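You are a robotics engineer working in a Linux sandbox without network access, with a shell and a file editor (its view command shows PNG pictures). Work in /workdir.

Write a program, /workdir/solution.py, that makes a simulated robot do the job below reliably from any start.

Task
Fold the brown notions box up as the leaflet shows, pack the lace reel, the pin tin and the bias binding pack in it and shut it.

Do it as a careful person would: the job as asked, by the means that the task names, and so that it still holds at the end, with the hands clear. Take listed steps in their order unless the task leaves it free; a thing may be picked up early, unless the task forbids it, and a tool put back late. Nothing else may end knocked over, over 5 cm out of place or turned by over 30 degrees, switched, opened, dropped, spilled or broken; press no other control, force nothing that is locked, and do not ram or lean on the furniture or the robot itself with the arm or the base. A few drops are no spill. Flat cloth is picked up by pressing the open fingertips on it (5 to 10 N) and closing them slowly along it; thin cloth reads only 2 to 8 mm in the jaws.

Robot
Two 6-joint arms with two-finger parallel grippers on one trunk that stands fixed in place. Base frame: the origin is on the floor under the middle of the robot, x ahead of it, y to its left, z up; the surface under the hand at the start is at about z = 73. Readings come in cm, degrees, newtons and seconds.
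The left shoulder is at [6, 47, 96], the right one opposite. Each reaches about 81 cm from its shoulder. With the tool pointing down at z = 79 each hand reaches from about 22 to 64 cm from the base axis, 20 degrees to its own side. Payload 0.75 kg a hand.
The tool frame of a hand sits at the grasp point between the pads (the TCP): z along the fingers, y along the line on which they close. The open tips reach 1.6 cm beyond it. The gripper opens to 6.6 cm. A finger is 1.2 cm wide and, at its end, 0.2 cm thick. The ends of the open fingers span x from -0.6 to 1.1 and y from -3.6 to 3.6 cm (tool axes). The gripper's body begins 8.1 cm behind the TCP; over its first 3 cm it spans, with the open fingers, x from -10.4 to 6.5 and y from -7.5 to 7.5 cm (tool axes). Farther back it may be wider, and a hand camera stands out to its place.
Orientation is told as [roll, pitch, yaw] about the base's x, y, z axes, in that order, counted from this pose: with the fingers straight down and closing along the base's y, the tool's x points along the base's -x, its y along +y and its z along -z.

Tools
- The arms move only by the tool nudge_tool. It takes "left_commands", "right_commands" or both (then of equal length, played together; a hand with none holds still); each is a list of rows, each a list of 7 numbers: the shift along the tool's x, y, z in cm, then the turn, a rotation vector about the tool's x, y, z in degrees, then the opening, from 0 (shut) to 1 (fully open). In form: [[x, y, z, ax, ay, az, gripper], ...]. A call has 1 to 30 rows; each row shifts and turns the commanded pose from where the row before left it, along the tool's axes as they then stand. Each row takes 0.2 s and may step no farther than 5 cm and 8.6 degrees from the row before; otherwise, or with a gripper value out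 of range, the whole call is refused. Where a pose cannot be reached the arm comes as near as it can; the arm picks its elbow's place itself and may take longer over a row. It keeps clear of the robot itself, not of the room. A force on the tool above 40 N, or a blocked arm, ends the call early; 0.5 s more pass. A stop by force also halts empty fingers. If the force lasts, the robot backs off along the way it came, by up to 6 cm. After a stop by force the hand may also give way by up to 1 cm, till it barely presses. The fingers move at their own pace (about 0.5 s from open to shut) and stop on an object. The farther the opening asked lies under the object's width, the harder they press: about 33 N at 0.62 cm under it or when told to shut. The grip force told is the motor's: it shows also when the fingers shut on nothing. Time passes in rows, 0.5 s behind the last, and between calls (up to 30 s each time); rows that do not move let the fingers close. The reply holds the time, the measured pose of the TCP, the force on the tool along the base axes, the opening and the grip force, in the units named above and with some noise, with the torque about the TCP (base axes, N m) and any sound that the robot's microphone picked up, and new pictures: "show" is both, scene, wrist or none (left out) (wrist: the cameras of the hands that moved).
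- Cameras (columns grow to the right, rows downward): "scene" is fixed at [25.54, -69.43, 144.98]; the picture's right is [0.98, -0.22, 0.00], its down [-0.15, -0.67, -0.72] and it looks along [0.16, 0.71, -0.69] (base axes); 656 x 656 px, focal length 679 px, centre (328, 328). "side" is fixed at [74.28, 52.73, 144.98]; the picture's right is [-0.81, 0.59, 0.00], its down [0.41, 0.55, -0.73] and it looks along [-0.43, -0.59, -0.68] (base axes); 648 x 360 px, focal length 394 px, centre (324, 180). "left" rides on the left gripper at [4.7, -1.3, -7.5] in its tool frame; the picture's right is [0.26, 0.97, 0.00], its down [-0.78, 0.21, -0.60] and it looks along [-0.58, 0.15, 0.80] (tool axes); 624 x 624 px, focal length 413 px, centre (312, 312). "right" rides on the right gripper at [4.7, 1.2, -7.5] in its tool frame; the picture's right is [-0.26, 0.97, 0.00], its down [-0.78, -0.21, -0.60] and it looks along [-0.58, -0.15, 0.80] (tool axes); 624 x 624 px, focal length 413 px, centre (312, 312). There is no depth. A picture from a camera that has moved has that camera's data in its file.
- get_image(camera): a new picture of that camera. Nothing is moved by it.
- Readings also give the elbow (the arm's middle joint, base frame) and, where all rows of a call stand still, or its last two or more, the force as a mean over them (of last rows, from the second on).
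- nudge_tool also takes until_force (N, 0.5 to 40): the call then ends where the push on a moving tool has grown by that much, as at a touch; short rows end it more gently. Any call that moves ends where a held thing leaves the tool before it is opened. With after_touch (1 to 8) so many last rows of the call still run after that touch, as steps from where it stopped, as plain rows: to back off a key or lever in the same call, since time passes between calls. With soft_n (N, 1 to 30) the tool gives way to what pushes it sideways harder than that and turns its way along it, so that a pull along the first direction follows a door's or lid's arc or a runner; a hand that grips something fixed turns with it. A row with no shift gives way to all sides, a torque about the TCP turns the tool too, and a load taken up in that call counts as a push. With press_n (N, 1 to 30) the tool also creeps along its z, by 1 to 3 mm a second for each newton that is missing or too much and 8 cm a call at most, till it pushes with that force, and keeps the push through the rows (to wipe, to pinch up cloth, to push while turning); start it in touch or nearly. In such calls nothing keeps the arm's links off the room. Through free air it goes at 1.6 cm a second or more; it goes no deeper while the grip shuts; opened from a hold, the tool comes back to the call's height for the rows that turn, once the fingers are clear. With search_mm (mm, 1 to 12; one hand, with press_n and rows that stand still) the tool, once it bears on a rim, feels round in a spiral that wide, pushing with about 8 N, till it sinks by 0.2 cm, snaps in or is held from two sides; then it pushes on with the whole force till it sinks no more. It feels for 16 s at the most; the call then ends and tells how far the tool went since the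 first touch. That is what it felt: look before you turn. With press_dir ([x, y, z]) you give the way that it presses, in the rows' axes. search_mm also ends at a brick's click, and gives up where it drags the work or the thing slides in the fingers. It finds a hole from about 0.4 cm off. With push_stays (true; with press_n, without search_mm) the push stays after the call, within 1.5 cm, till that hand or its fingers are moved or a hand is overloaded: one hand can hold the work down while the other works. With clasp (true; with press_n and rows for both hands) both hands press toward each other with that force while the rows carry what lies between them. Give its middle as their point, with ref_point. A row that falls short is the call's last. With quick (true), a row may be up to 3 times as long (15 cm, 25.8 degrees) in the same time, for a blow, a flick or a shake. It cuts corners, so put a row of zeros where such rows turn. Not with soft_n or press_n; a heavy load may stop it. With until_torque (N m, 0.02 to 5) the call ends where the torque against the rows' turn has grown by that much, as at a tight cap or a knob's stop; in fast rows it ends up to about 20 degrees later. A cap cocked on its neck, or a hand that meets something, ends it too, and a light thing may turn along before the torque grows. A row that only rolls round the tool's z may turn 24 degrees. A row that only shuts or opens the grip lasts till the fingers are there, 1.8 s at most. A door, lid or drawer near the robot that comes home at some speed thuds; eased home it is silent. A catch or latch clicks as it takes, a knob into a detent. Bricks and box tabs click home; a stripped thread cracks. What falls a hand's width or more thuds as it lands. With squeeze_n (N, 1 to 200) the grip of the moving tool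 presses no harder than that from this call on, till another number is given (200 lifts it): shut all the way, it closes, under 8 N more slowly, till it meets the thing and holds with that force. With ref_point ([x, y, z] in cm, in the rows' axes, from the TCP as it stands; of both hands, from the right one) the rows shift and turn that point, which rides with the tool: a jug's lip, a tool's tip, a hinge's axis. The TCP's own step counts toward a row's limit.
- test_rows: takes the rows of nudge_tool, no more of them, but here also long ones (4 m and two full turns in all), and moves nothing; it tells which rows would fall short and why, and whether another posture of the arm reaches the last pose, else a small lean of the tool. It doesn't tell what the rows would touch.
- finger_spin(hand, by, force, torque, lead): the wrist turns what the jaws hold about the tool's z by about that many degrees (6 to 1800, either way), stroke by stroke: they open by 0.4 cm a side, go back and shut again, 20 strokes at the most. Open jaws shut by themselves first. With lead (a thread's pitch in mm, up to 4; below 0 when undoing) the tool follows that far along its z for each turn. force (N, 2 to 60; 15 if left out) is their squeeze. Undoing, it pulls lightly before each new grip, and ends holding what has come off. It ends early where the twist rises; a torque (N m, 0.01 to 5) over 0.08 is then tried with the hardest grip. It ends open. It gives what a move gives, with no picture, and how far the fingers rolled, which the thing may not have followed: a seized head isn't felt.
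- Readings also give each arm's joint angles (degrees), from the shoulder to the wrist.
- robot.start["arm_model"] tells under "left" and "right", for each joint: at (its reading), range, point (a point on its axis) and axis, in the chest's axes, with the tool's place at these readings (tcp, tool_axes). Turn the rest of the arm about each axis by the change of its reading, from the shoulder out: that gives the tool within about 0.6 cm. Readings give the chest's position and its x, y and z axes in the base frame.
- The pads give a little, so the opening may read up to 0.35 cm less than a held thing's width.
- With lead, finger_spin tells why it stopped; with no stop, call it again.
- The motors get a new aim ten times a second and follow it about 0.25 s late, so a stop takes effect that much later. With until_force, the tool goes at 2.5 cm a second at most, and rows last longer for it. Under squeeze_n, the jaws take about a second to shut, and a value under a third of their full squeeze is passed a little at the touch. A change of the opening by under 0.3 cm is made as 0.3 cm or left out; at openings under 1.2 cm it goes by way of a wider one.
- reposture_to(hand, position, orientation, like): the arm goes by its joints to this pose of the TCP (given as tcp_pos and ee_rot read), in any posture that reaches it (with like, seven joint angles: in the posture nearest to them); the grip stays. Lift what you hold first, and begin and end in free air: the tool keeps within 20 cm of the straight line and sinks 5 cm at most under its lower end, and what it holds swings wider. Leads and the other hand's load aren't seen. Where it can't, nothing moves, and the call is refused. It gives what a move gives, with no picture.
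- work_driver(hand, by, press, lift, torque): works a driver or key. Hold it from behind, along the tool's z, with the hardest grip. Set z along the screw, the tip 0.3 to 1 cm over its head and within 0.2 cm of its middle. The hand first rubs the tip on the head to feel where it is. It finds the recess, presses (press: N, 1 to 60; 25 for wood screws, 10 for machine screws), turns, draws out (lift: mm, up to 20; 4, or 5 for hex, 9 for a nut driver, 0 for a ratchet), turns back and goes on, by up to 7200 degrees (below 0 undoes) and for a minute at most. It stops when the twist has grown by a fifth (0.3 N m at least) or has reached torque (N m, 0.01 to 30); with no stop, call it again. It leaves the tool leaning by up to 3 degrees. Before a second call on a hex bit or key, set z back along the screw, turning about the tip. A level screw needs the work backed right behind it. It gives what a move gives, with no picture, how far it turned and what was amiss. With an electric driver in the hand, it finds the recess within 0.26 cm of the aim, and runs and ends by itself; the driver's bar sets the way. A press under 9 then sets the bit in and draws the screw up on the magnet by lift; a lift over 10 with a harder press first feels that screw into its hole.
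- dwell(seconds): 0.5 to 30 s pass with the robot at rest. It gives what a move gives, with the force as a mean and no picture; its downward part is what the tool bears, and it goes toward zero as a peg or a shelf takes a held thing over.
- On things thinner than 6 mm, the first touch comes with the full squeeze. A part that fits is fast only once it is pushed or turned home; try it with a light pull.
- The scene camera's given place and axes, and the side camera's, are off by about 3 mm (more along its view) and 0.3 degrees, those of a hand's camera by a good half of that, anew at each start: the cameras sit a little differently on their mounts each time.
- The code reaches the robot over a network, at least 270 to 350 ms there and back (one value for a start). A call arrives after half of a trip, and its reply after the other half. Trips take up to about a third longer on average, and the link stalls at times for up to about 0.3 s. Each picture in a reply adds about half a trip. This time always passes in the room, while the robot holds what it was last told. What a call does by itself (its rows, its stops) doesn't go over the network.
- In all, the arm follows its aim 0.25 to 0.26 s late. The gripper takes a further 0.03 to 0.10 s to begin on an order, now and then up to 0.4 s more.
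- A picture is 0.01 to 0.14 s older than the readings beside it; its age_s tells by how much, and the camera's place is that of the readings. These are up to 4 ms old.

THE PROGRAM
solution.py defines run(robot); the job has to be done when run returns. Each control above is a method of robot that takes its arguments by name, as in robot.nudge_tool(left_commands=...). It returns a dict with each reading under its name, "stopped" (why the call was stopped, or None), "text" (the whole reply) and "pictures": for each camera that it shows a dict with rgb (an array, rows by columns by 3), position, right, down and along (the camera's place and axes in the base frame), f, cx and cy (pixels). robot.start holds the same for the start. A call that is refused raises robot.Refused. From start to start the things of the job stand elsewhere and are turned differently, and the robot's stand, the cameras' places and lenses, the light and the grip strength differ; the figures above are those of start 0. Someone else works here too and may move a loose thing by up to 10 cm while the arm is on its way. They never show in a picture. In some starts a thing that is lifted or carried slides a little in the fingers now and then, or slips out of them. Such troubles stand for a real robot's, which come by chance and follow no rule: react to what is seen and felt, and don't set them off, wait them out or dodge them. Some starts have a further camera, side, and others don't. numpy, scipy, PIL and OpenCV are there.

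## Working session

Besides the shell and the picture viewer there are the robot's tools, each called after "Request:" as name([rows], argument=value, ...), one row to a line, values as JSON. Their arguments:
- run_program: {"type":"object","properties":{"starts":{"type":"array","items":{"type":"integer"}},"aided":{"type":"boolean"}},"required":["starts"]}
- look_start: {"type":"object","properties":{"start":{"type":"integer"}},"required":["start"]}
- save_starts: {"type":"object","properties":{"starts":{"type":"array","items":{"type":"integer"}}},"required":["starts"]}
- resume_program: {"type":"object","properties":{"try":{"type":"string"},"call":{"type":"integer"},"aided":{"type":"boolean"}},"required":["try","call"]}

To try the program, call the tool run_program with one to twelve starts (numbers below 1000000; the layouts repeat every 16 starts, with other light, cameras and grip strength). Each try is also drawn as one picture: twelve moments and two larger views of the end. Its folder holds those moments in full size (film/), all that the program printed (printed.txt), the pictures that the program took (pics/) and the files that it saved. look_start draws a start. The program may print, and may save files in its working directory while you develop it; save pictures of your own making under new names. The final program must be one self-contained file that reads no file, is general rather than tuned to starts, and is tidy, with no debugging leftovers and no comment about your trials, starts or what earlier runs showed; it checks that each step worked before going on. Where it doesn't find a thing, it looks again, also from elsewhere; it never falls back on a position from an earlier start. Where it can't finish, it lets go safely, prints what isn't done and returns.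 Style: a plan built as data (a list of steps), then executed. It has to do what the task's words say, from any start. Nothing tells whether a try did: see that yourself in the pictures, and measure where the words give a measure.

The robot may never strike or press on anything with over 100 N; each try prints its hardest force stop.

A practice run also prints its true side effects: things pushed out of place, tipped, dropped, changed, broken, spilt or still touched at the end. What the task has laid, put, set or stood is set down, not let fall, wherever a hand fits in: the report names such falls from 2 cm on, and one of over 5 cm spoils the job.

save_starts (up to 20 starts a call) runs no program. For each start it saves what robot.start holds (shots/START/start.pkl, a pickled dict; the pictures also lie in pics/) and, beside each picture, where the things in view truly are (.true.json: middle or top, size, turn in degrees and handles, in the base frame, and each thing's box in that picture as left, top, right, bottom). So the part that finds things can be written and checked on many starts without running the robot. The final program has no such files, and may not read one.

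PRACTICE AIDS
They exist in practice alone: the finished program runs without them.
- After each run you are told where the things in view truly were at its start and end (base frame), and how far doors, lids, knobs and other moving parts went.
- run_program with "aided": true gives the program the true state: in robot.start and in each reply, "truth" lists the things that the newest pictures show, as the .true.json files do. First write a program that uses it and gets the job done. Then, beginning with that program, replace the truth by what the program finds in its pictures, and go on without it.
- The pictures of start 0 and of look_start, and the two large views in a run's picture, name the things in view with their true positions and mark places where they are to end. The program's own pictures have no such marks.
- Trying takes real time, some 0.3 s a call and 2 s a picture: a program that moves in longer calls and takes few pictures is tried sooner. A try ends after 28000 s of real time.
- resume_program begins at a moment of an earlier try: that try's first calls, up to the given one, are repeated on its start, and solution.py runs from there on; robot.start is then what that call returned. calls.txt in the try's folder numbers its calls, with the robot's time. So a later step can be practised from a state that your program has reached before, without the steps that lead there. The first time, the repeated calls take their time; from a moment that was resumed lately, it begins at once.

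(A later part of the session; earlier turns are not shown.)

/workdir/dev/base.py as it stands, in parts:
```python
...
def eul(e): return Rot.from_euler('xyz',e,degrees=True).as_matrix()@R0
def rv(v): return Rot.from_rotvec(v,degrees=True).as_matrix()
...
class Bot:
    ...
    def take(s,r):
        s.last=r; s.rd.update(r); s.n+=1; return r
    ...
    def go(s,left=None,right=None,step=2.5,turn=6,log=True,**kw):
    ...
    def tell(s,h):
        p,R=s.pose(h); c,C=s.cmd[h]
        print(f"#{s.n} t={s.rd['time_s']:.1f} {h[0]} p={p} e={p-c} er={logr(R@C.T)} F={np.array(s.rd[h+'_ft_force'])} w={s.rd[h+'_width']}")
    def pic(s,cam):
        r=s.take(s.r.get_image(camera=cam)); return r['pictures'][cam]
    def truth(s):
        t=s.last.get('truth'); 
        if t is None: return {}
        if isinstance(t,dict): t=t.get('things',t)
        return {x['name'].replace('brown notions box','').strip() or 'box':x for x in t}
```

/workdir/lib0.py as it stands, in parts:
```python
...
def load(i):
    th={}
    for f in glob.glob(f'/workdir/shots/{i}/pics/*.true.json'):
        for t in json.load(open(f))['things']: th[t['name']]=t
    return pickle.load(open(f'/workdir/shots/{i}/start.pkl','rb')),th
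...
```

Request:
run_program(starts=[4], aided=true)

```text
start 4: the program ran to its end; ended at 52 s after 42 calls; force stops 0; side effects: none; picture: runs/002_start4/film.png
truly, at the start (base frame, cm): brown notions box middle [48.4, -3.0, 73.1], turned 1.0 degrees; lace reel middle [45.0, 33.9, 73.9], turned 116.0 degrees; brown notions box inside top [48.4, -2.8, 73.3], turned 1.0 degrees; pin tin middle [53.8, -30.1, 73.9], turned 74.0 degrees; bias binding pack middle [66.1, 18.0, 73.8], turned 149.0 degrees; brown notions box left front ear middle [37.6, -12.7, 73.1], turned to -0.0 degrees (shut 90.0, open 0.0); brown notions box left side middle [37.4, -3.2, 73.1], turned to 0.0 degrees (shut 90.0, open 0.0); brown notions box left lid wing middle [38.0, 15.2, 73.1], turned to 0.0 degrees (shut 90.0, open 0.0); brown notions box front wall middle [48.7, -12.3, 73.1], turned to -0.0 degrees (shut 90.0, open 0.0); brown notions box wall top middle [48.7, -15.0, 73.1], turned to -0.0 degrees (shut 90.0, open 0.0); brown notions box left back ear middle [37.2, 6.0, 73.1], turned to 0.0 degrees (shut 90.0, open 0.0); brown notions box inner wall middle [48.8, -17.7, 73.1], turned to 0.0 degrees (shut 90.0, open 0.0); brown notions box lid middle [48.0, 15.1, 73.1], turned to -0.0 degrees (shut 90.0, open 0.0); brown notions box back wall middle [48.2, 6.3, 73.1], turned to -0.0 degrees (shut 90.0, open 0.0); brown notions box lid flap middle [47.8, 23.5, 73.1], turned to 0.0 degrees (shut 90.0, open 0.0); brown notions box right front ear middle [59.7, -12.2, 73.1], turned to -0.0 degrees (shut 90.0, open 0.0)
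truly, at the end (base frame, cm): brown notions box middle [48.4, -3.0, 73.1], turned 1.0 degrees; lace reel middle [45.0, 33.9, 73.9], turned 116.0 degrees; brown notions box inside top [48.4, -2.8, 73.3], turned 1.0 degrees; pin tin middle [53.8, -30.1, 73.9], turned 74.0 degrees; bias binding pack middle [66.1, 18.0, 73.8], turned 149.0 degrees; brown notions box inner wall middle [48.8, -17.7, 73.1], turned to 0.0 degrees (shut 90.0, open 0.0); brown notions box left front ear middle [37.6, -12.7, 73.1], turned to -0.0 degrees (shut 90.0, open 0.0); brown notions box wall top middle [48.7, -15.0, 73.1], turned to -0.0 degrees (shut 90.0, open 0.0); brown notions box front wall middle [48.7, -12.3, 73.1], turned to -0.0 degrees (shut 90.0, open 0.0); brown notions box left side middle [37.4, -3.2, 73.1], turned to 0.0 degrees (shut 90.0, open 0.0); brown notions box right front ear middle [59.7, -12.2, 73.1], turned to -0.0 degrees (shut 90.0, open 0.0); brown notions box left lid wing middle [38.0, 15.2, 73.1], turned to 0.0 degrees (shut 90.0, open 0.0); brown notions box left back ear middle [37.2, 6.0, 73.1], turned to 0.0 degrees (shut 90.0, open 0.0); brown notions box right side middle [59.5, -2.7, 73.1], turned to 0.0 degrees (shut 90.0, open 0.0); brown notions box lid middle [48.0, 15.1, 73.1], turned to -0.0 degrees (shut 90.0, open 0.0); brown notions box back wall middle [48.2, 6.3, 73.1], turned to -0.0 degrees (shut 90.0, open 0.0)
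truly, parts that move: brown notions box left front ear turns from 90 (shut) to 0 (open) degrees: -0 at the start, -0 to -0 on the way, -0 at the end; brown notions box left side turns from 90 (shut) to 0 (open) degrees: 0 at the start, 0 to 0 on the way, 0 at the end; brown notions box left lid wing turns from 90 (shut) to 0 (open) degrees: 0 at the start, 0 to 0 on the way, 0 at the end; brown notions box front wall turns from 90 (shut) to 0 (open) degrees: -0 at the start, -0 to -0 on the way, -0 at the end; brown notions box wall top turns from 90 (shut) to 0 (open) degrees: -0 at the start, -0 to -0 on the way, -0 at the end; brown notions box left back ear turns from 90 (shut) to 0 (open) degrees: 0 at the start, 0 to 0 on the way, 0 at the end; brown notions box inner wall turns from 90 (shut) to 0 (open) degrees: 0 at the start, 0 to 0 on the way, 0 at the end; brown notions box lid turns from 90 (shut) to 0 (open) degrees: -0 at the start, -0 to -0 on the way, -0 at the end
  74.63] e=[0.12 0.29 0.43] er=[ 0.4 -0.2 -0.1] F=[-3.9 -1.3  7.6] w=0.0
#35 t=40.9 r p=[ 40.11 -24.71  74.65] e=[ 0.11  0.29 -0.05] er=[ 0.4 -0.2 -0.1] F=[ 1.   1.4 -2.4] w=0.0
#36 t=41.9 r p=[ 39.91 -24.83  74.66] e=[-0.09  0.17 -0.54] er=[ 0.1  0.4 -0.1] F=[ 5.8  4.4 -7.2] w=0.0
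#37 t=43.2 r p=[ 39.75 -24.97  79.26] e=[-0.25  0.03 -0.74] er=[-0.1  0.6 -0.1] F=[ 2.3  1.6 -5.6] w=0.0
#38 t=46.7 r p=[ 40.02 -24.77  74.63] e=[0.02 0.23 2.63] er=[ 0.2  0.1 -0.1] F=[-0.9 -0.1 -2.4] w=0.0
  STOP stopped in row 13 (right hand): the force on the tool changed by as much as was asked; the commanded pose now lies on the row's line, as far along as the tool got
time_s: 46.7
left_tcp_pos: [32.12, 14.75, 102.08]
left_ee_rot: [0.8, 0.4, -0.2]
left_ft_force: [0.2, -0.4, -0.7]
left_torque: [0.02, -0.01, -0.02]
left_width: 6.6
left_gripper_force: 0.0
left_joint angles: [51.1, 11.6, 0.0, 82.4, -0.1, 86.9, 50.8]
left_elbow: [13.5, 37.8, 124.21]
right_tcp_pos: [40.02, -24.77, 74.63]
right_ee_rot: [0.2, 0.1, -0.1]
right_ft_force: [-0.9, -0.1, -2.4]
right_torque: [0.14, -0.24, 0.07]
right_width: 0.0
right_gripper_force: 25.1
right_joint angles: [33.0, 33.5, 0.0, 107.0, 0.4, 39.5, 32.7]
right_elbow: [24.01, -35.29, 117.71]
right joints allow a turn about the tool's z of: [140.0, -200.0]
chest position: [0.0, -0.01, 96.0]
chest axes: [[1.0, 0.0, 0.0], [0.0, 1.0, 0.0], [0.0, 0.0, 1.0]]
stopped in row 13 (right hand): the force on the tool changed by as much as was asked; the commanded pose now lies on the row's line, as far along as the tool got
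#39 t=48.4 r p=[ 40.02 -24.77  74.65] e=[0.   0.   0.02] er=[0. 0. 0.] F=[ 0.2 -0.5 -2.1] w=0.0
#40 t=49.6 r p=[ 39.76 -24.96  79.02] e=[-0.26 -0.19 -0.61] er=[-0.4  0.7  0. ] F=[ 0.3  0.7 -6.8] w=0.0
every row is in reach
time_s: 51.8
left_tcp_pos: [32.11, 14.75, 102.08]
left_ee_rot: [0.8, 0.4, -0.2]
left_ft_force: [0.5, 0.0, 0.6]
left_mean force: [-0.01, 0.02, -0.18]
left_torque: [0.0, 0.01, -0.02]
left_width: 6.6
left_gripper_force: 0.0
left_joint angles: [51.1, 11.6, 0.0, 82.4, -0.1, 86.9, 50.8]
left_elbow: [13.5, 37.8, 124.21]
right_tcp_pos: [39.79, -24.97, 79.09]
right_ee_rot: [-0.2, 0.8, -0.1]
right_ft_force: [1.0, 0.6, -6.8]
right_mean force: [0.59, 0.43, -7.09]
right_torque: [0.13, -0.23, 0.03]
right_width: 0.0
right_gripper_force: 24.7
right_joint angles: [33.0, 27.3, 0.0, 106.7, 0.4, 46.8, 32.8]
right_elbow: [22.0, -36.61, 119.9]
chest position: [0.0, -0.01, 96.0]
chest axes: [[1.0, 0.0, 0.0], [0.0, 1.0, 0.0], [0.0, 0.0, 1.0]]
```

```bash
cd /workdir; ls runs/002_start4 runs/002_start4/*/; head -4 runs/002_start4/printed.txt | cut -c1-900; grep -E '^#|dict_keys' runs/002_start4/printed.txt | cut -c1-600; head -5 runs/002_start4/calls.txt | cut -c1-300
```

```text
runs/002_start4:
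calls.txt
film
film.png
pics
printed.txt
solution.py

runs/002_start4/film/:
00_0s.png
01_5s.png
02_11s.png
03_17s.png
04_23s.png
05_28s.png
06_28s.png
07_33s.png
08_36s.png
09_42s.png
10_48s.png
11_52s.png

runs/002_start4/pics/:
000_left.json
000_left.png
000_right.json
000_right.png
000_scene.json
000_scene.png
000_side.json
000_side.png
036_scene.json
036_scene.png
037_right.json
037_right.png
<class 'list'> [{'name': 'brown notions box', 'centre': [48.4, -3.0, 73.1], 'size': [17.3, 13.8, 0.3], 'yaw': 1.0, 'tilt': 0, 'foot_top_z': [73.0, 73.3]}, {'name': 'lace reel', 'centre': [45.0, 33.9, 73.9], 'size': [5.2, 5.2, 1.8], 'yaw': 116.0, 'tilt': 0, 'foot_top_z': [73.0, 74.8]}, {'name': 'brown notions box i
['Refused', 'start']
#1 t=2.2 r p=[ 44.88 -20.08  95.26] e=[-0.12 -0.08  0.26] er=[ 0.   0.3 -0.1] F=[-9.1 -5.5 -1.7] w=6.6
time_s: 2.2
#1 t=2.2 r p=[ 44.88 -20.08  95.26] e=[-0.12 -0.08  0.26] er=[ 0.   0.3 -0.1] F=[-9.1 -5.5 -1.7] w=6.6
dict_keys(['stopped', 'text', 'time_s', 'left_tcp_pos', 'left_ee_rot', 'left_ft_force', 'left_torque', 'left_width', 'left_gripper_force', 'left_joint angles', 'left_elbow', 'right_tcp_pos', 'right_ee_rot', 'right_ft_force', 'right_torque', 'right_width', 'right_gripper_force', 'right_joint angles', 'right_elbow', "right joints allow a turn about the tool's z of", 'chest position', 'chest axes', 'truth', 'pictures'])
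#2 t=3.6 r p=[ 44.91 -20.04  95.27] e=[-0.09 -0.04  0.27] er=[ 0.1  0.3 -0.1] F=[-8.5 -5.7 -0.8] w=6.6
#3 t=5.1 r p=[ 44.93 -20.03  95.28] e=[-0.07 -0.03  0.28] er=[ 0.1  0.2 -0.1] F=[-7.5 -5.1 -1.7] w=6.6
#4 t=6.7 r p=[ 45.08 -19.73  85.62] e=[0.08 0.27 0.62] er=[ 0.6 -0.1 -0.1] F=[0.3 1.8 3.6] w=0.0
#5 t=8.2 r p=[ 45.03 -19.83  85.28] e=[0.03 0.17 0.28] er=[ 0.6 -0.2 -0.2] F=[3.2 2.3 2.6] w=0.0
#6 t=9.5 r p=[ 44.71 -24.84  84.36] e=[-0.29  0.16 -0.64] er=[-0.1  0.9 -0.2] F=[10.9  5.1 -3.6] w=0.0
#7 t=10.8 r p=[ 44.8  -19.86  85.21] e=[-0.2   0.14  0.21] er=[ 0.5 -0.1  0. ] F=[-9.5 -6.1  0.4] w=0.0
#8 t=12.0 r p=[ 39.94 -19.97  84.39] e=[-0.06  0.03 -0.61] er=[-0.2  0.7 -0.1] F=[ 8.8  6.7 -3.2] w=0.0
#9 t=13.3 r p=[ 44.7  -20.06  85.2 ] e=[-0.3  -0.06  0.2 ] er=[ 0.4 -0.2 -0.2] F=[-9.  -5.2 -0.1] w=0.0
#10 t=14.5 r p=[ 44.65 -20.09  86.92] e=[-0.35 -0.09 -1.08] er=[-0.5  1.1 -0.2] F=[ 0.7  0.8 -7.1] w=0.0
#11 t=15.6 r p=[ 44.76 -20.04  87.13] e=[-0.44 -0.04 -0.87] er=[-0.4  1.  -0.1] F=[-0.1  0.2 -5.9] w=0.0
#12 t=16.7 r p=[ 45.06 -19.91  87.51] e=[-0.34  0.09 -0.49] er=[-0.1  0.6 -0.1] F=[-2.6 -1.9 -4.3] w=0.0
#13 t=17.7 r p=[ 45.23 -19.97  87.64] e=[-0.37  0.03 -0.36] er=[ 0.   0.4 -0.1] F=[-4.9 -2.4 -3.7] w=0.0
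#14 t=18.8 r p=[ 45.49 -19.86  88.01] e=[-0.31  0.14  0.01] er=[ 0.2  0.1 -0.1] F=[-8.  -4.2 -1.6] w=0.0
#15 t=19.8 r p=[ 45.79 -19.84  88.27] e=[-0.21  0.16  0.27] er=[ 0.4 -0.2 -0.1] F=[-8.7 -7.2 -1.3] w=0.0
#16 t=20.9 r p=[ 45.99 -19.83  88.31] e=[-0.21  0.17  0.31] er=[ 0.4 -0.2 -0.1] F=[-10.4  -5.9  -1.2] w=0.0
#17 t=22.7 r p=[ 39.95 -24.83  79.55] e=[-0.05  0.17 -0.45] er=[-0.2  0.7 -0.1] F=[ 8.   6.3 -4.2] w=0.0
#18 t=24.0 r p=[ 40.32 -24.57  77.02] e=[0.32 0.43 0.52] er=[ 0.6 -0.4  0. ] F=[1.  0.4 3.6] w=0.0
#19 t=25.0 r p=[ 40.37 -24.55  76.69] e=[0.37 0.45 0.49] er=[ 0.6 -0.5  0. ] F=[1.5 1.  4.6] w=0.0
#20 t=26.1 r p=[ 40.33 -24.58  76.4 ] e=[0.33 0.42 0.5 ] er=[ 0.6 -0.5  0. ] F=[-0.4  0.3  4.7] w=0.0
#21 t=27.2 r p=[ 40.27 -24.62  76.15] e=[0.27 0.38 0.55] er=[ 0.6 -0.5  0. ] F=[1.4 1.6 3.2] w=0.0
#22 t=28.2 r p=[ 40.23 -24.64  75.88] e=[0.23 0.36 0.58] er=[ 0.6 -0.4  0. ] F=[ 0.7 -0.4  3.5] w=0.0
#23 t=29.3 r p=[ 40.18 -24.65  75.52] e=[0.18 0.35 0.52] er=[ 0.5 -0.4  0. ] F=[-0.7 -1.1  4.1] w=0.0
#24 t=30.3 r p=[ 40.2  -24.63  75.25] e=[0.2  0.37 0.55] er=[ 0.5 -0.4  0. ] F=[-1.2 -0.2  2.9] w=0.0
#25 t=31.4 r p=[ 40.18 -24.67  74.9 ] e=[0.18 0.33 0.5 ] er=[ 0.5 -0.3  0. ] F=[-1.3 -1.2  2.8] w=0.0
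#26 t=32.4 r p=[ 40.11 -24.71  74.64] e=[0.11 0.29 0.54] er=[ 0.4 -0.2  0. ] F=[-2.3 -2.   8.3] w=0.0
#27 t=33.5 r p=[ 40.12 -24.71  74.63] e=[0.12 0.29 0.83] er=[ 0.4 -0.2  0. ] F=[-4.1 -2.  12.3] w=0.0
#28 t=34.5 r p=[ 40.13 -24.71  74.61] e=[0.13 0.29 1.11] er=[ 0.5 -0.3  0. ] F=[-7.  -5.1 20.6] w=0.0
#29 t=35.6 r p=[ 40.14 -24.71  74.6 ] e=[0.14 0.29 1.4 ] er=[ 0.5 -0.3 -0.1] F=[-9.3 -7.4 28.5] w=0.0
#32 t=37.7 r p=[ 40.14 -24.71  74.6 ] e=[0.14 0.29 1.4 ] er=[ 0.5 -0.3 -0.1] F=[-10.4  -7.4  28.6] w=0.0
#33 t=38.8 r p=[ 40.13 -24.71  74.61] e=[0.13 0.29 0.91] er=[ 0.5 -0.3 -0.1] F=[-7.3 -4.9 19.7] w=0.0
#34 t=39.8 r p=[ 40.12 -24.71  74.63] e=[0.12 0.29 0.43] er=[ 0.4 -0.2 -0.1] F=[-3.9 -1.3  7.6] w=0.0
#35 t=40.9 r p=[ 40.11 -24.71  74.65] e=[ 0.11  0.29 -0.05] er=[ 0.4 -0.2 -0.1] F=[ 1.   1.4 -2.4] w=0.0
#36 t=41.9 r p=[ 39.91 -24.83  74.66] e=[-0.09  0.17 -0.54] er=[ 0.1  0.4 -0.1] F=[ 5.8  4.4 -7.2] w=0.0
#37 t=43.2 r p=[ 39.75 -24.97  79.26] e=[-0.25  0.03 -0.74] er=[-0.1  0.6 -0.1] F=[ 2.3  1.6 -5.6] w=0.0
#38 t=46.7 r p=[ 40.02 -24.77  74.63] e=[0.02 0.23 2.63] er=[ 0.2  0.1 -0.1] F=[-0.9 -0.1 -2.4] w=0.0
#39 t=48.4 r p=[ 40.02 -24.77  74.65] e=[0.   0.   0.02] er=[0. 0. 0.] F=[ 0.2 -0.5 -2.1] w=0.0
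#40 t=49.6 r p=[ 39.76 -24.96  79.02] e=[-0.26 -0.19 -0.61] er=[-0.4  0.7  0. ] F=[ 0.3  0.7 -6.8] w=0.0
1 2.2 s nudge_tool
2 3.6 s nudge_tool
3 5.1 s nudge_tool
4 6.7 s nudge_tool
5 8.2 s nudge_tool
```

```bash
cd /workdir; cat > dev/e2.py <<'E'
import time
def run(robot):
    b=Bot(robot); T=time.time()
    rng=np.random.default_rng(1); log=[dict(robot.start)]
    th=b.truth(); c=np.array(th['box']['centre'])
    def rep(h,p,e):
        try:
            r=b.take(robot.reposture_to(hand=h,position=[float(x) for x in p],orientation=[float(x) for x in e]))
        except robot.Refused as ex:
            print('refused',h,p,e,str(ex)[:200]); return False
        b.cmd[h]=(np.array(p,float),eul(e)); b.tell(h); return True
    for h,o,s in(('right','left',-1),('left','right',1)):
        rep(o,[30,-s*38,100],[0,0,0])
        for k in range(9):
            yaw=[0,45,90,130,60,0,-45,-90,-20][k]*-s
            e=np.array([rng.uniform(-20,20),rng.uniform(-5,30),0.])
            R=rv([0,0,yaw])@eul(e)
            along=R@np.array([-.58,.15*s,.8]); tgt=c+[-3+rng.uniform(-2,2),2+rng.uniform(-5,5),0]
            cam=tgt-along*rng.uniform(22,30)/-along[2]*.9
            p=cam-R@np.array([4.7,-1.25*s,-7.5]); p[0]=np.clip(p[0],33,48)
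            t=time.time()
            b.go(**{h:[(p,R)]},step=4,turn=8)
            t1=time.time()
            im=b.pic(h); d=dict(b.rd); d['pictures']={h:im}; d['cmd']=b.cmd[h]; log.append(d)
            print('real',t1-t,time.time()-t1)
        rep(h,[30,s*38,100],[0,0,0])
    pickle.dump(log,open('log.pkl','wb')); print('total',time.time()-T)
E
cat dev/base.py dev/e2.py > solution.py
```

```text
(no output)
```

Request:
run_program(starts=[4], aided=true)

```text
start 4: the program ran to its end; ended at 59 s after 40 calls; force stops 0; side effects: none; picture: runs/003_start4/film.png
truly, at the start (base frame, cm): brown notions box middle [48.4, -3.0, 73.1], turned 1.0 degrees; lace reel middle [45.0, 33.9, 73.9], turned 116.0 degrees; brown notions box inside top [48.4, -2.8, 73.3], turned 1.0 degrees; pin tin middle [53.8, -30.1, 73.9], turned 74.0 degrees; bias binding pack middle [66.1, 18.0, 73.8], turned 149.0 degrees; brown notions box left front ear middle [37.6, -12.7, 73.1], turned to -0.0 degrees (shut 90.0, open 0.0); brown notions box left side middle [37.4, -3.2, 73.1], turned to 0.0 degrees (shut 90.0, open 0.0); brown notions box left lid wing middle [38.0, 15.2, 73.1], turned to 0.0 degrees (shut 90.0, open 0.0); brown notions box front wall middle [48.7, -12.3, 73.1], turned to -0.0 degrees (shut 90.0, open 0.0); brown notions box wall top middle [48.7, -15.0, 73.1], turned to -0.0 degrees (shut 90.0, open 0.0); brown notions box left back ear middle [37.2, 6.0, 73.1], turned to 0.0 degrees (shut 90.0, open 0.0); brown notions box inner wall middle [48.8, -17.7, 73.1], turned to 0.0 degrees (shut 90.0, open 0.0); brown notions box lid middle [48.0, 15.1, 73.1], turned to -0.0 degrees (shut 90.0, open 0.0); brown notions box back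 wall middle [48.2, 6.3, 73.1], turned to -0.0 degrees (shut 90.0, open 0.0); brown notions box lid flap middle [47.8, 23.5, 73.1], turned to 0.0 degrees (shut 90.0, open 0.0); brown notions box right front ear middle [59.7, -12.2, 73.1], turned to -0.0 degrees (shut 90.0, open 0.0)
truly, at the end (base frame, cm): brown notions box middle [48.4, -3.0, 73.1], turned 1.0 degrees; lace reel middle [45.0, 33.9, 73.9], turned 116.0 degrees; brown notions box inside top [48.4, -2.8, 73.3], turned 1.0 degrees; pin tin middle [53.8, -30.1, 73.9], turned 74.0 degrees; bias binding pack middle [66.1, 18.0, 73.8], turned 149.0 degrees; folded red blouse middle [46.8, 51.5, 75.7], turned -89.0 degrees; folded red blouse middle [47.5, 50.7, 73.9], turned -91.0 degrees; brown notions box lid flap middle [47.8, 23.5, 73.1], turned to 0.0 degrees (shut 90.0, open 0.0); brown notions box left lid wing middle [38.0, 15.2, 73.1], turned to 0.0 degrees (shut 90.0, open 0.0); button bowl middle [49.0, -67.0, 87.4], turned 0.0 degrees; brown notions box left front ear middle [37.6, -12.7, 73.1], turned to -0.0 degrees (shut 90.0, open 0.0); brown notions box inner wall middle [48.8, -17.7, 73.1], turned to 0.0 degrees (shut 90.0, open 0.0); brown notions box lid middle [48.0, 15.1, 73.1], turned to -0.0 degrees (shut 90.0, open 0.0); brown notions box wall top middle [48.7, -15.0, 73.1], turned to -0.0 degrees (shut 90.0, open 0.0); brown notions box front wall middle [48.7, -12.3, 73.1], turned to -0.0 degrees (shut 90.0, open 0.0); brown notions box left back ear middle [37.2, 6.0, 73.1], turned to 0.0 degrees (shut 90.0, open 0.0)
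truly, parts that move: brown notions box left front ear turns from 90 (shut) to 0 (open) degrees: -0 at the start, -0 to -0 on the way, -0 at the end; brown notions box left side turns from 90 (shut) to 0 (open) degrees: 0 at the start, 0 to 0 on the way, 0 at the end; brown notions box left lid wing turns from 90 (shut) to 0 (open) degrees: 0 at the start, 0 to 0 on the way, 0 at the end; brown notions box front wall turns from 90 (shut) to 0 (open) degrees: -0 at the start, -0 to -0 on the way, -0 at the end; brown notions box wall top turns from 90 (shut) to 0 (open) degrees: -0 at the start, -0 to -0 on the way, -0 at the end; brown notions box left back ear turns from 90 (shut) to 0 (open) degrees: 0 at the start, 0 to 0 on the way, 0 at the end; brown notions box inner wall turns from 90 (shut) to 0 (open) degrees: 0 at the start, 0 to 0 on the way, 0 at the end; brown notions box lid turns from 90 (shut) to 0 (open) degrees: -0 at the start, -0 to -0 on the way, -0 at the end
  0.14] F=[ 8.7  6.7 -0.2] w=6.6
real 1.013014793395996 0.7575664520263672
#10 t=14.4 r p=[ 34.44 -13.72  97.6 ] e=[-4.71 -7.48  5.75] er=[ -0.42 -13.16   0.55] F=[-6.5 -7.8 -1.8] w=6.6
real 1.282475471496582 0.7151710987091064
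#12 t=17.4 r p=[ 32.31 -11.16  95.75] e=[-4.35 -7.37  4.38] er=[ -1.06 -12.44   0.35] F=[9.2 8.9 0.1] w=6.6
real 1.2210509777069092 0.7595126628875732
#14 t=20.0 r p=[34.24  5.52 95.49] e=[-4.47 -7.88  5.61] er=[  0.23 -12.42   2.32] F=[-3.8 -8.1 -1.3] w=6.6
real 1.048311710357666 0.6008436679840088
#16 t=22.7 r p=[40.28  2.03 91.42] e=[-3.93 -7.94  5.3 ] er=[ -1.11 -11.69   2.56] F=[ 8.3 19.  -0.5] w=6.6
real 1.0690739154815674 0.7427947521209717
#18 t=26.1 r p=[38.39 -8.81 96.  ] e=[-4.25 -7.99  5.91] er=[ -0.39 -12.35   1.77] F=[-6.1 -5.2 -4.1] w=6.6
real 1.3736457824707031 0.6333558559417725
#20 t=28.7 r p=[ 29.97 -37.95  99.61] e=[-0.03  0.05 -0.39] er=[-0.2  1.1 -0.1] F=[6.6 3.  2.5] w=6.6
#21 t=29.8 r p=[ 29.92 -38.    99.59] e=[-0.08  0.   -0.41] er=[-0.3  1.1 -0.1] F=[8.1 1.7 1.7] w=6.6
#22 t=33.1 l p=[37.01  0.5  89.4 ] e=[-1.35  8.12 -1.05] er=[ 2.36 -0.58 -0.33] F=[  7.4 -11.3  -3.4] w=6.6
real 1.5513920783996582 0.6214320659637451
#24 t=36.0 l p=[37.19 10.28 85.04] e=[-1.81  7.99 -0.71] er=[ 2.25  0.1  -0.06] F=[  6.9 -10.1  -3.4] w=6.6
real 1.3247311115264893 0.7459242343902588
#26 t=38.5 l p=[43.33 12.72 86.8 ] e=[-4.61  6.66 -0.68] er=[ 3.84 -7.57 11.81] F=[ 4.2 -3.4 -2. ] w=6.6
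real 1.0225355625152588 0.6115067005157471
#28 t=41.3 l p=[40.87 20.6  91.29] e=[-7.13  6.29 -0.44] er=[ 3.57 -7.67 11.76] F=[ 6.4 -4.6 -2.2] w=6.6
real 1.3345520496368408 0.71695876121521
#30 t=44.5 l p=[32.54 17.26 90.4 ] e=[-6.27  4.35 -1.64] er=[ 3.32 -7.89 11.55] F=[ 7.  -9.6 -1.1] w=6.6
real 1.314502239227295 0.6169037818908691
#32 t=47.4 l p=[36.55  4.43 87.45] e=[-2.94  5.55 -1.31] er=[ 3.06 -8.62 11.39] F=[-7.5  8.8  0.8] w=6.6
real 1.202070951461792 0.7017629146575928
#34 t=50.1 l p=[38.06  4.87 88.67] e=[-3.32  5.44 -2.  ] er=[ 3.61 -8.   11.79] F=[ 9.2 -9.5 -2.9] w=6.6
real 1.1533534526824951 0.5759713649749756
#36 t=52.5 l p=[43.71 -3.49 89.77] e=[-4.29 12.97 -1.52] er=[ -4.42 -15.72  -5.26] F=[-6.1 10.  -1.3] w=6.6
real 0.9639582633972168 0.6694390773773193
#38 t=55.8 l p=[39.26 10.59 81.72] e=[-1.25 12.91 -4.67] er=[ -4.59 -15.96  -5.07] F=[ 7.9 -6.6 -5.3] w=6.6
real 1.349778413772583 0.6127243041992188
#40 t=58.4 l p=[30.08 37.81 99.59] e=[ 0.08 -0.19 -0.41] er=[-0.1  0.6  0. ] F=[ 6.6 -3.6  1.3] w=6.6
total 36.93450736999512
```

```bash
cd /workdir; ls runs; ls runs/*/ | head -20
```

```text
002_start4
003_start4
runs/002_start4/:
calls.txt
film
film.png
pics
printed.txt
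solution.py

runs/003_start4/:
calls.txt
film
film.png
log.pkl
pics
printed.txt
solution.py
```

```bash
cd /workdir; head -20 runs/003_start4/printed.txt | cut -c1-200; python3 -c "
import pickle
L=pickle.load(open('runs/003_start4/log.pkl','rb'))
for d in L[1:]:
    h=list(d['pictures'])[0]; print(h,d[h+'_joint angles'],d[h+'_tcp_pos'],d['cmd'][0].round(1), d['text'][-100:].replace('\n','|') if 0 else '')
print(L[3]['text'])
"; cat runs/003_start4/calls.txt | head -12
```

```text
#1 t=1.7 l p=[29.99 37.92 99.63] e=[-0.01 -0.08 -0.37] er=[ 0.4  1.1 -0. ] F=[ 7.4 -3.4  1.1] w=6.6
#2 t=3.5 r p=[37.87 -1.84 92.84] e=[-3.73 -7.36  6.54] er=[  0.15 -13.37   0.25] F=[-8.  -9.4 -0.3] w=6.6
real 0.8324854373931885 0.6290206909179688
#4 t=6.0 r p=[38.01 -8.15 89.62] e=[-3.18 -7.15  5.21] er=[ -1.   -12.15  -0.01] F=[12.9 17.9 -0.6] w=6.6
real 1.0543103218078613 0.7348942756652832
#6 t=8.6 r p=[ 40.7  -11.34  92.49] e=[-3.77 -7.25  5.91] er=[ -1.4  -12.31  -0.03] F=[12.  14.   0.4] w=6.6
real 1.022376537322998 0.6258115768432617
#8 t=11.2 r p=[ 43.96 -21.9   94.56] e=[-4.04 -7.16  7.2 ] er=[ -0.91 -12.5    0.14] F=[ 8.7  6.7 -0.2] w=6.6
real 1.013014793395996 0.7575664520263672
#10 t=14.4 r p=[ 34.44 -13.72  97.6 ] e=[-4.71 -7.48  5.75] er=[ -0.42 -13.16   0.55] F=[-6.5 -7.8 -1.8] w=6.6
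real 1.282475471496582 0.7151710987091064
#12 t=17.4 r p=[ 32.31 -11.16  95.75] e=[-4.35 -7.37  4.38] er=[ -1.06 -12.44   0.35] F=[9.2 8.9 0.1] w=6.6
real 1.2210509777069092 0.7595126628875732
#14 t=20.0 r p=[34.24  5.52 95.49] e=[-4.47 -7.88  5.61] er=[  0.23 -12.42   2.32] F=[-3.8 -8.1 -1.3] w=6.6
real 1.048311710357666 0.6008436679840088
#16 t=22.7 r p=[40.28  2.03 91.42] e=[-3.93 -7.94  5.3 ] er=[ -1.11 -11.69   2.56] F=[ 8.3 19.  -0.5] w=6.6
real 1.0690739154815674 0.7427947521209717
#18 t=26.1 r p=[38.39 -8.81 96.  ] e=[-4.25 -7.99  5.91] er=[ -0.39 -12.35   1.77] F=[-6.1 -5.2 -4.1] w=6.6
real 1.3736457824707031 0.6333558559417725
#20 t=28.7 r p=[ 29.97 -37.95  99.61] e=[-0.03  0.05 -0.39] er=[-0.2  1.1 -0.1] F=[6.6 3.  2.5] w=6.6
right [50.6, 59.9, 0.0, 18.0, 12.6, 110.9, 53.9] [37.87, -1.84, 92.84] [41.6  5.5 86.3] 
right [54.1, 49.0, 0.0, 46.5, -9.3, 102.6, 10.0] [38.01, -8.15, 89.62] [41.2 -1.  84.4] 
right [50.2, 38.7, 0.0, 58.7, -11.0, 93.0, -36.6] [40.7, -11.34, 92.49] [44.5 -4.1 86.6] 
right [36.9, 14.2, 0.0, 94.6, -9.0, 60.2, -89.7] [43.96, -21.9, 94.56] [ 48.  -14.7  87.4] 
right [50.1, 15.5, 0.0, 85.6, -1.4, 77.3, -9.9] [34.44, -13.72, 97.6] [39.1 -6.2 91.9] 
right [51.0, 15.3, 0.0, 89.9, 6.6, 69.8, 48.8] [32.31, -11.16, 95.75] [36.7 -3.8 91.4] 
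right [65.8, 57.6, 0.0, 17.1, -12.4, 99.1, 105.8] [34.24, 5.52, 95.49] [38.7 13.4 89.9] 
right [63.8, 47.5, 0.0, 48.2, -28.0, 76.0, 155.7] [40.28, 2.03, 91.42] [44.2 10.  86.1] 
right [43.4, 28.3, 0.0, 70.2, 16.2, 80.0, 58.9] [38.39, -8.81, 96.0] [42.6 -0.8 90.1] 
left [53.4, 63.9, 0.0, 16.5, 8.6, 109.1, 55.4] [37.01, 0.5, 89.4] [38.4 -7.6 90.5] 
left [52.1, 52.1, 0.0, 50.8, -5.9, 102.2, 5.8] [37.19, 10.28, 85.04] [39.   2.3 85.8] 
left [45.0, 68.7, 0.0, 15.6, -7.4, 123.5, -29.9] [43.33, 12.72, 86.8] [47.9  6.1 87.5] 
left [37.9, 23.1, 0.0, 86.5, -1.8, 75.4, -79.9] [40.87, 20.6, 91.29] [48.  14.3 91.7] 
left [48.0, 14.2, 0.0, 102.0, 0.4, 64.4, -0.4] [32.54, 17.26, 90.4] [38.8 12.9 92. ] 
left [51.3, 32.8, 0.0, 78.7, 9.3, 59.6, 59.1] [36.55, 4.43, 87.45] [39.5 -1.1 88.8] 
left [51.7, 24.7, 0.0, 93.1, 4.4, 37.1, 106.7] [38.06, 4.87, 88.67] [41.4 -0.6 90.7] 
left [53.9, 61.9, 0.0, 19.5, -2.2, 86.8, 137.6] [43.71, -3.49, 89.77] [ 48.  -16.5  91.3] 
left [38.2, 31.3, 0.0, 98.6, 38.1, 40.9, 25.3] [39.26, 10.59, 81.72] [40.5 -2.3 86.4] 
taken
1 1.7 s reposture_to
2 3.5 s nudge_tool
3 3.8 s get_image
4 6.0 s nudge_tool
5 6.4 s get_image
6 8.6 s nudge_tool
7 9.0 s get_image
8 11.2 s nudge_tool
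9 11.6 s get_image
10 14.4 s nudge_tool
11 14.7 s get_image
12 17.4 s nudge_tool
```

View /workdir/runs/003_start4/film.png

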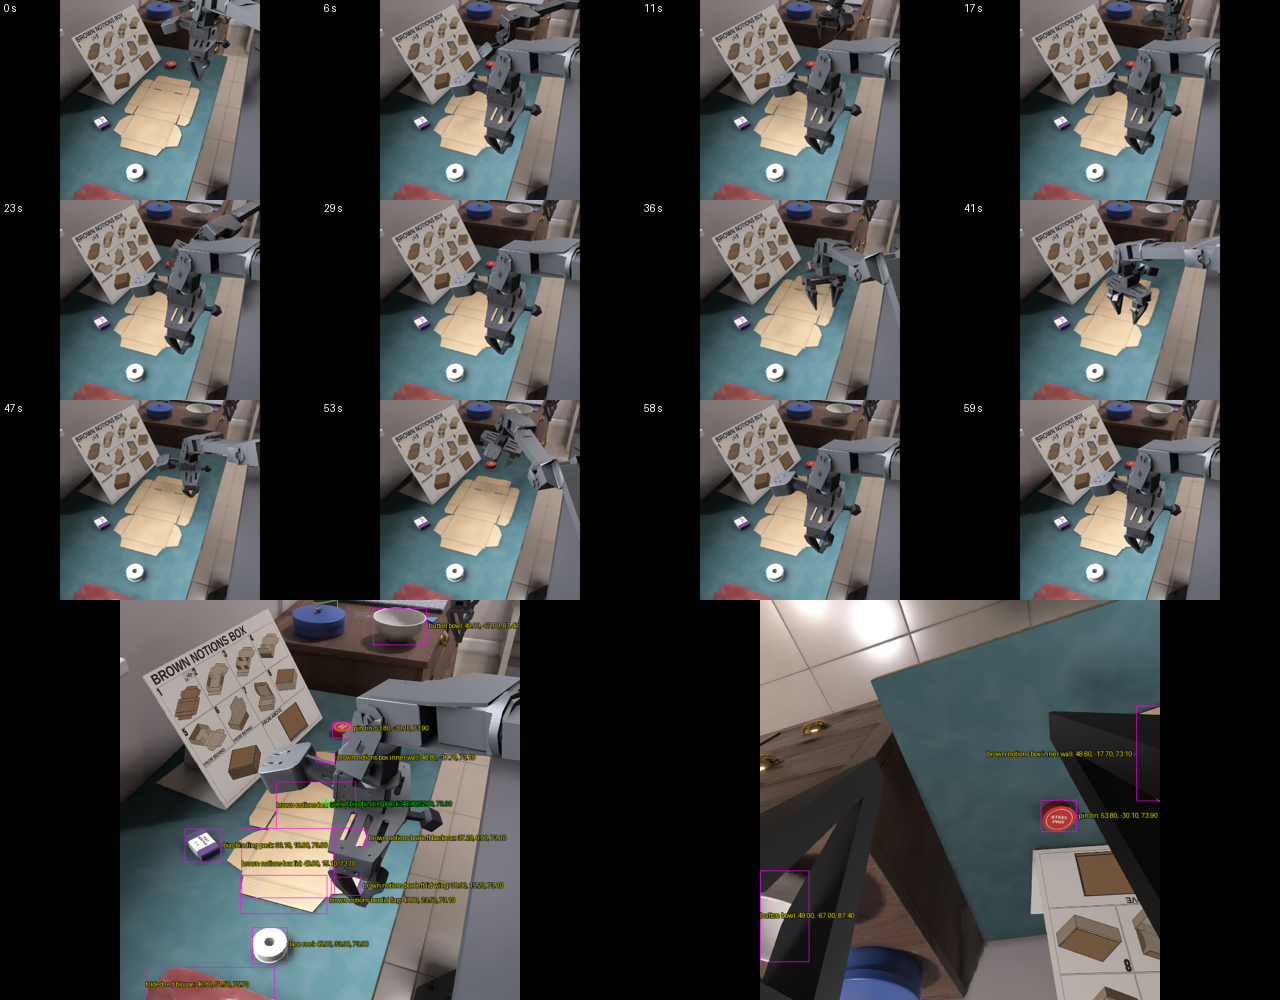

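```bash
cd /workdir; cat > dev/fit0.py <<'E'
import numpy as np,cv2,pickle,sys
from scipy.spatial.transform import Rotation as Rot
from scipy.optimize import least_squares
from scipy.ndimage import map_coordinates
from PIL import Image
np.set_printoptions(precision=2, suppress=True, linewidth=200)
HALF=[(6.6,28.5),(7.7,24.5),(8.2,24.5),(8.2,23.7),(12.2,22.2),(12.2,16.5),(11.4,14.8),(10.4,13.4),(9.3,12.5),(8.2,12.1),(8.2,11.7),(8.8,11.7),(8.8,12),(12.3,12),(13.3,10.1),(13.3,6.6),(13.45,6.6),(13.45,-6.6),(13.3,-6.6),(13.3,-10.5),(12.3,-12.5),(8.8,-12.5),(8.8,-11.7),(8.3,-11.7),(8.1,-17.1),(6.6,-17.1),(6.4,-17.4),(3.2,-17.4),(3,-17.1)]
def outline(H):
    H=np.array(H); return np.vstack([H,(H*[-1,1])[::-1]])
def samples(O,ds=.3):
    P=[];N=[];I=[]
    for i,(a,b) in enumerate(zip(O,np.roll(O,-1,0))):
        L=np.linalg.norm(b-a)
        if L<.9: continue
        for t in np.arange(.3,L-.25,ds):
            P.append(a+(b-a)*t/L); d=(b-a)/L; N.append([-d[1],d[0]]); I.append(i)
    return np.array(P),np.array(N),np.array(I)
def camT(c):
    R=np.column_stack([c['right'],c['down'],c['along']]); return np.array(c['position'],float),Rot.from_matrix(R).as_matrix()
def pr(c,p,R,P):
    d=(P-p)@R; return d[...,:2]/d[...,2:]*c['f']+[c['cx']-.5,c['cy']-.5]
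def cardness(rgb):
    a=cv2.GaussianBlur(rgb.astype(np.float32),(0,0),.7)
    return (a[...,0]-a[...,1]*.5-a[...,2]*.5)/(a.sum(2)/3+20)
def fit(c,ctr,yaw,H=HALF,z=73.2):
    P,N,I=samples(outline(H)); B=Rot.from_euler('z',yaw,degrees=True).as_matrix()
    W=np.c_[P,np.zeros(len(P))]@B.T+[ctr[0],ctr[1],z]; WN=np.c_[N,np.zeros(len(P))]@B.T
    p0,R0=camT(c); x=np.zeros(6); C=cardness(c['rgb']); G=cv2.GaussianBlur(c['rgb'].astype(np.float32),(0,0),.7)
    def T(x): return p0+x[:3],Rot.from_rotvec(x[3:],degrees=True).as_matrix()@R0
    for rad in(40,25,12,6,4,3):
        q=pr(c,*T(x),W); n=pr(c,*T(x),W+.05*WN)-q; n/=np.linalg.norm(n,axis=1)[:,None]
        s=np.arange(-rad-5,rad+5.01,.5); S=q[:,None]+n[:,None]*s[None,:,None]
        sm=lambda A:map_coordinates(A,[S[...,1],S[...,0]],order=1,cval=np.nan)
        v=sm(C); gr=sm(G[...,1]-G[...,0]); r=sm(G[...,0])
        k=np.arange(10,len(s)-10); sc=(r[:,k-1]-r[:,k+1]); good=(v[:,k-8]>.05)&(gr[:,k+9]>4)
        sc=np.where(good,np.nan_to_num(sc),0); j=sc.argmax(1); ok=sc.max(1)>5
        e=q+n*s[k][j][:,None]
        f=lambda x:np.r_[((pr(c,*T(x),W[ok])-e[ok])*n[ok]).sum(1),x[:3]/3,x[3:]/8]
        x=least_squares(f,x,loss='cauchy',f_scale=max(.7,rad/6)).x
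    res=f(x)[:-6]
    return x,T(x),ok,res,I
if __name__=='__main__':
    L=pickle.load(open('runs/003_start4/log.pkl','rb')); ims=[]; out=[]
    for d in L[1:]:
        h=list(d['pictures'])[0]; c=d['pictures'][h]
        x,(p,R),ok,res,I=fit(c,[48.43,-3.0],1.2)
        p0,R0=camT(c); tcp=np.array(d[h+'_tcp_pos']); dt=p+R@R0.T@(tcp-p0)-tcp
        print(h,np.array(d[h+'_joint angles']),'dtcp',dt,'drot',x[3:],ok.sum(),np.round(np.median(abs(res)),2))
        out.append((h,c,p,R,ok.sum(),np.median(abs(res))))
        im=c['rgb'].copy(); O=outline(HALF); B=Rot.from_euler('z',1.2,degrees=True).as_matrix()
        q=pr(c,p,R,np.c_[O,np.zeros(len(O))]@B.T+[48.43,-3,73.2]); cv2.polylines(im,[np.int32(q*16)],True,(255,0,255),1,cv2.LINE_AA,4); ims.append(cv2.resize(im,(312,312),interpolation=cv2.INTER_AREA))
    Image.fromarray(np.vstack([np.hstack(ims[i:i+6]) for i in(0,6,12)])).save('tmp/a.png'); pickle.dump(out,open('tmp/fits.pkl','wb'))
E
python3 dev/fit0.py
```

```text
right [ 50.6  59.9   0.   18.   12.6 110.9  53.9] dtcp [-0.08 -1.7  -1.53] drot [-4.16  3.35 -0.36] 228 0.47
right [ 54.1  49.    0.   46.5  -9.3 102.6  10. ] dtcp [1.05 0.   0.74] drot [-2.61  2.91 -2.22] 211 0.39
right [ 50.2  38.7   0.   58.7 -11.   93.  -36.6] dtcp [ 0.39 -0.67 -0.19] drot [-1.36  1.4  -1.49] 380 0.49
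right [ 36.9  14.2   0.   94.6  -9.   60.2 -89.7] dtcp [ 0.06 -0.44 -0.39] drot [-0.74  1.8  -1.58] 343 0.09
right [50.1 15.5  0.  85.6 -1.4 77.3 -9.9] dtcp [ 0.47 -0.67 -0.24] drot [-1.52  1.72 -1.25] 356 0.15
right [51.  15.3  0.  89.9  6.6 69.8 48.8] dtcp [ 0.45 -0.8  -0.3 ] drot [-1.77  1.94 -0.93] 255 0.4
right [ 65.8  57.6   0.   17.1 -12.4  99.1 105.8] dtcp [ 0.4  -1.49 -0.81] drot [-2.28  1.71 -1.25] 219 0.07
right [ 63.8  47.5   0.   48.2 -28.   76.  155.7] dtcp [ 0.52 -0.7  -0.52] drot [-2.1   1.42 -2.16] 175 0.45
right [43.4 28.3  0.  70.2 16.2 80.  58.9] dtcp [ 0.31 -0.72 -0.26] drot [-1.62  2.14 -0.53] 233 0.35
left [ 53.4  63.9   0.   16.5   8.6 109.1  55.4] dtcp [-0.2  -1.66  1.51] drot [-4.31 -3.84  0.36] 272 0.49
left [ 52.1  52.1   0.   50.8  -5.9 102.2   5.8] dtcp [-0.67 -1.03 -0.26] drot [-1.15 -1.78 -0.32] 181 0.48
left [ 45.   68.7   0.   15.6  -7.4 123.5 -29.9] dtcp [ 0.24 -1.67  1.48] drot [-4.2  -4.53  0.01] 204 0.37
left [ 37.9  23.1   0.   86.5  -1.8  75.4 -79.9] dtcp [-1.26  0.13 -0.66] drot [ 0.78  0.03 -0.28] 221 0.44
left [ 48.   14.2   0.  102.    0.4  64.4  -0.4] dtcp [-0.49 -1.05  0.44] drot [-0.95 -1.41 -0.13] 296 0.21
left [51.3 32.8  0.  78.7  9.3 59.6 59.1] dtcp [-0.52 -0.93  0.14] drot [-1.54 -1.73  0.11] 227 0.42
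left [ 51.7  24.7   0.   93.1   4.4  37.1 106.7] dtcp [-0.41 -0.94  0.72] drot [-1.75 -0.96 -0.01] 235 0.47
left [ 53.9  61.9   0.   19.5  -2.2  86.8 137.6] dtcp [ 0.16 -1.73  3.03] drot [-5.32 -3.44  0.04] 234 0.31
left [38.2 31.3  0.  98.6 38.1 40.9 25.3] dtcp [-0.31 -0.5   0.04] drot [-0.24 -2.2   0.62] 149 0.49
```

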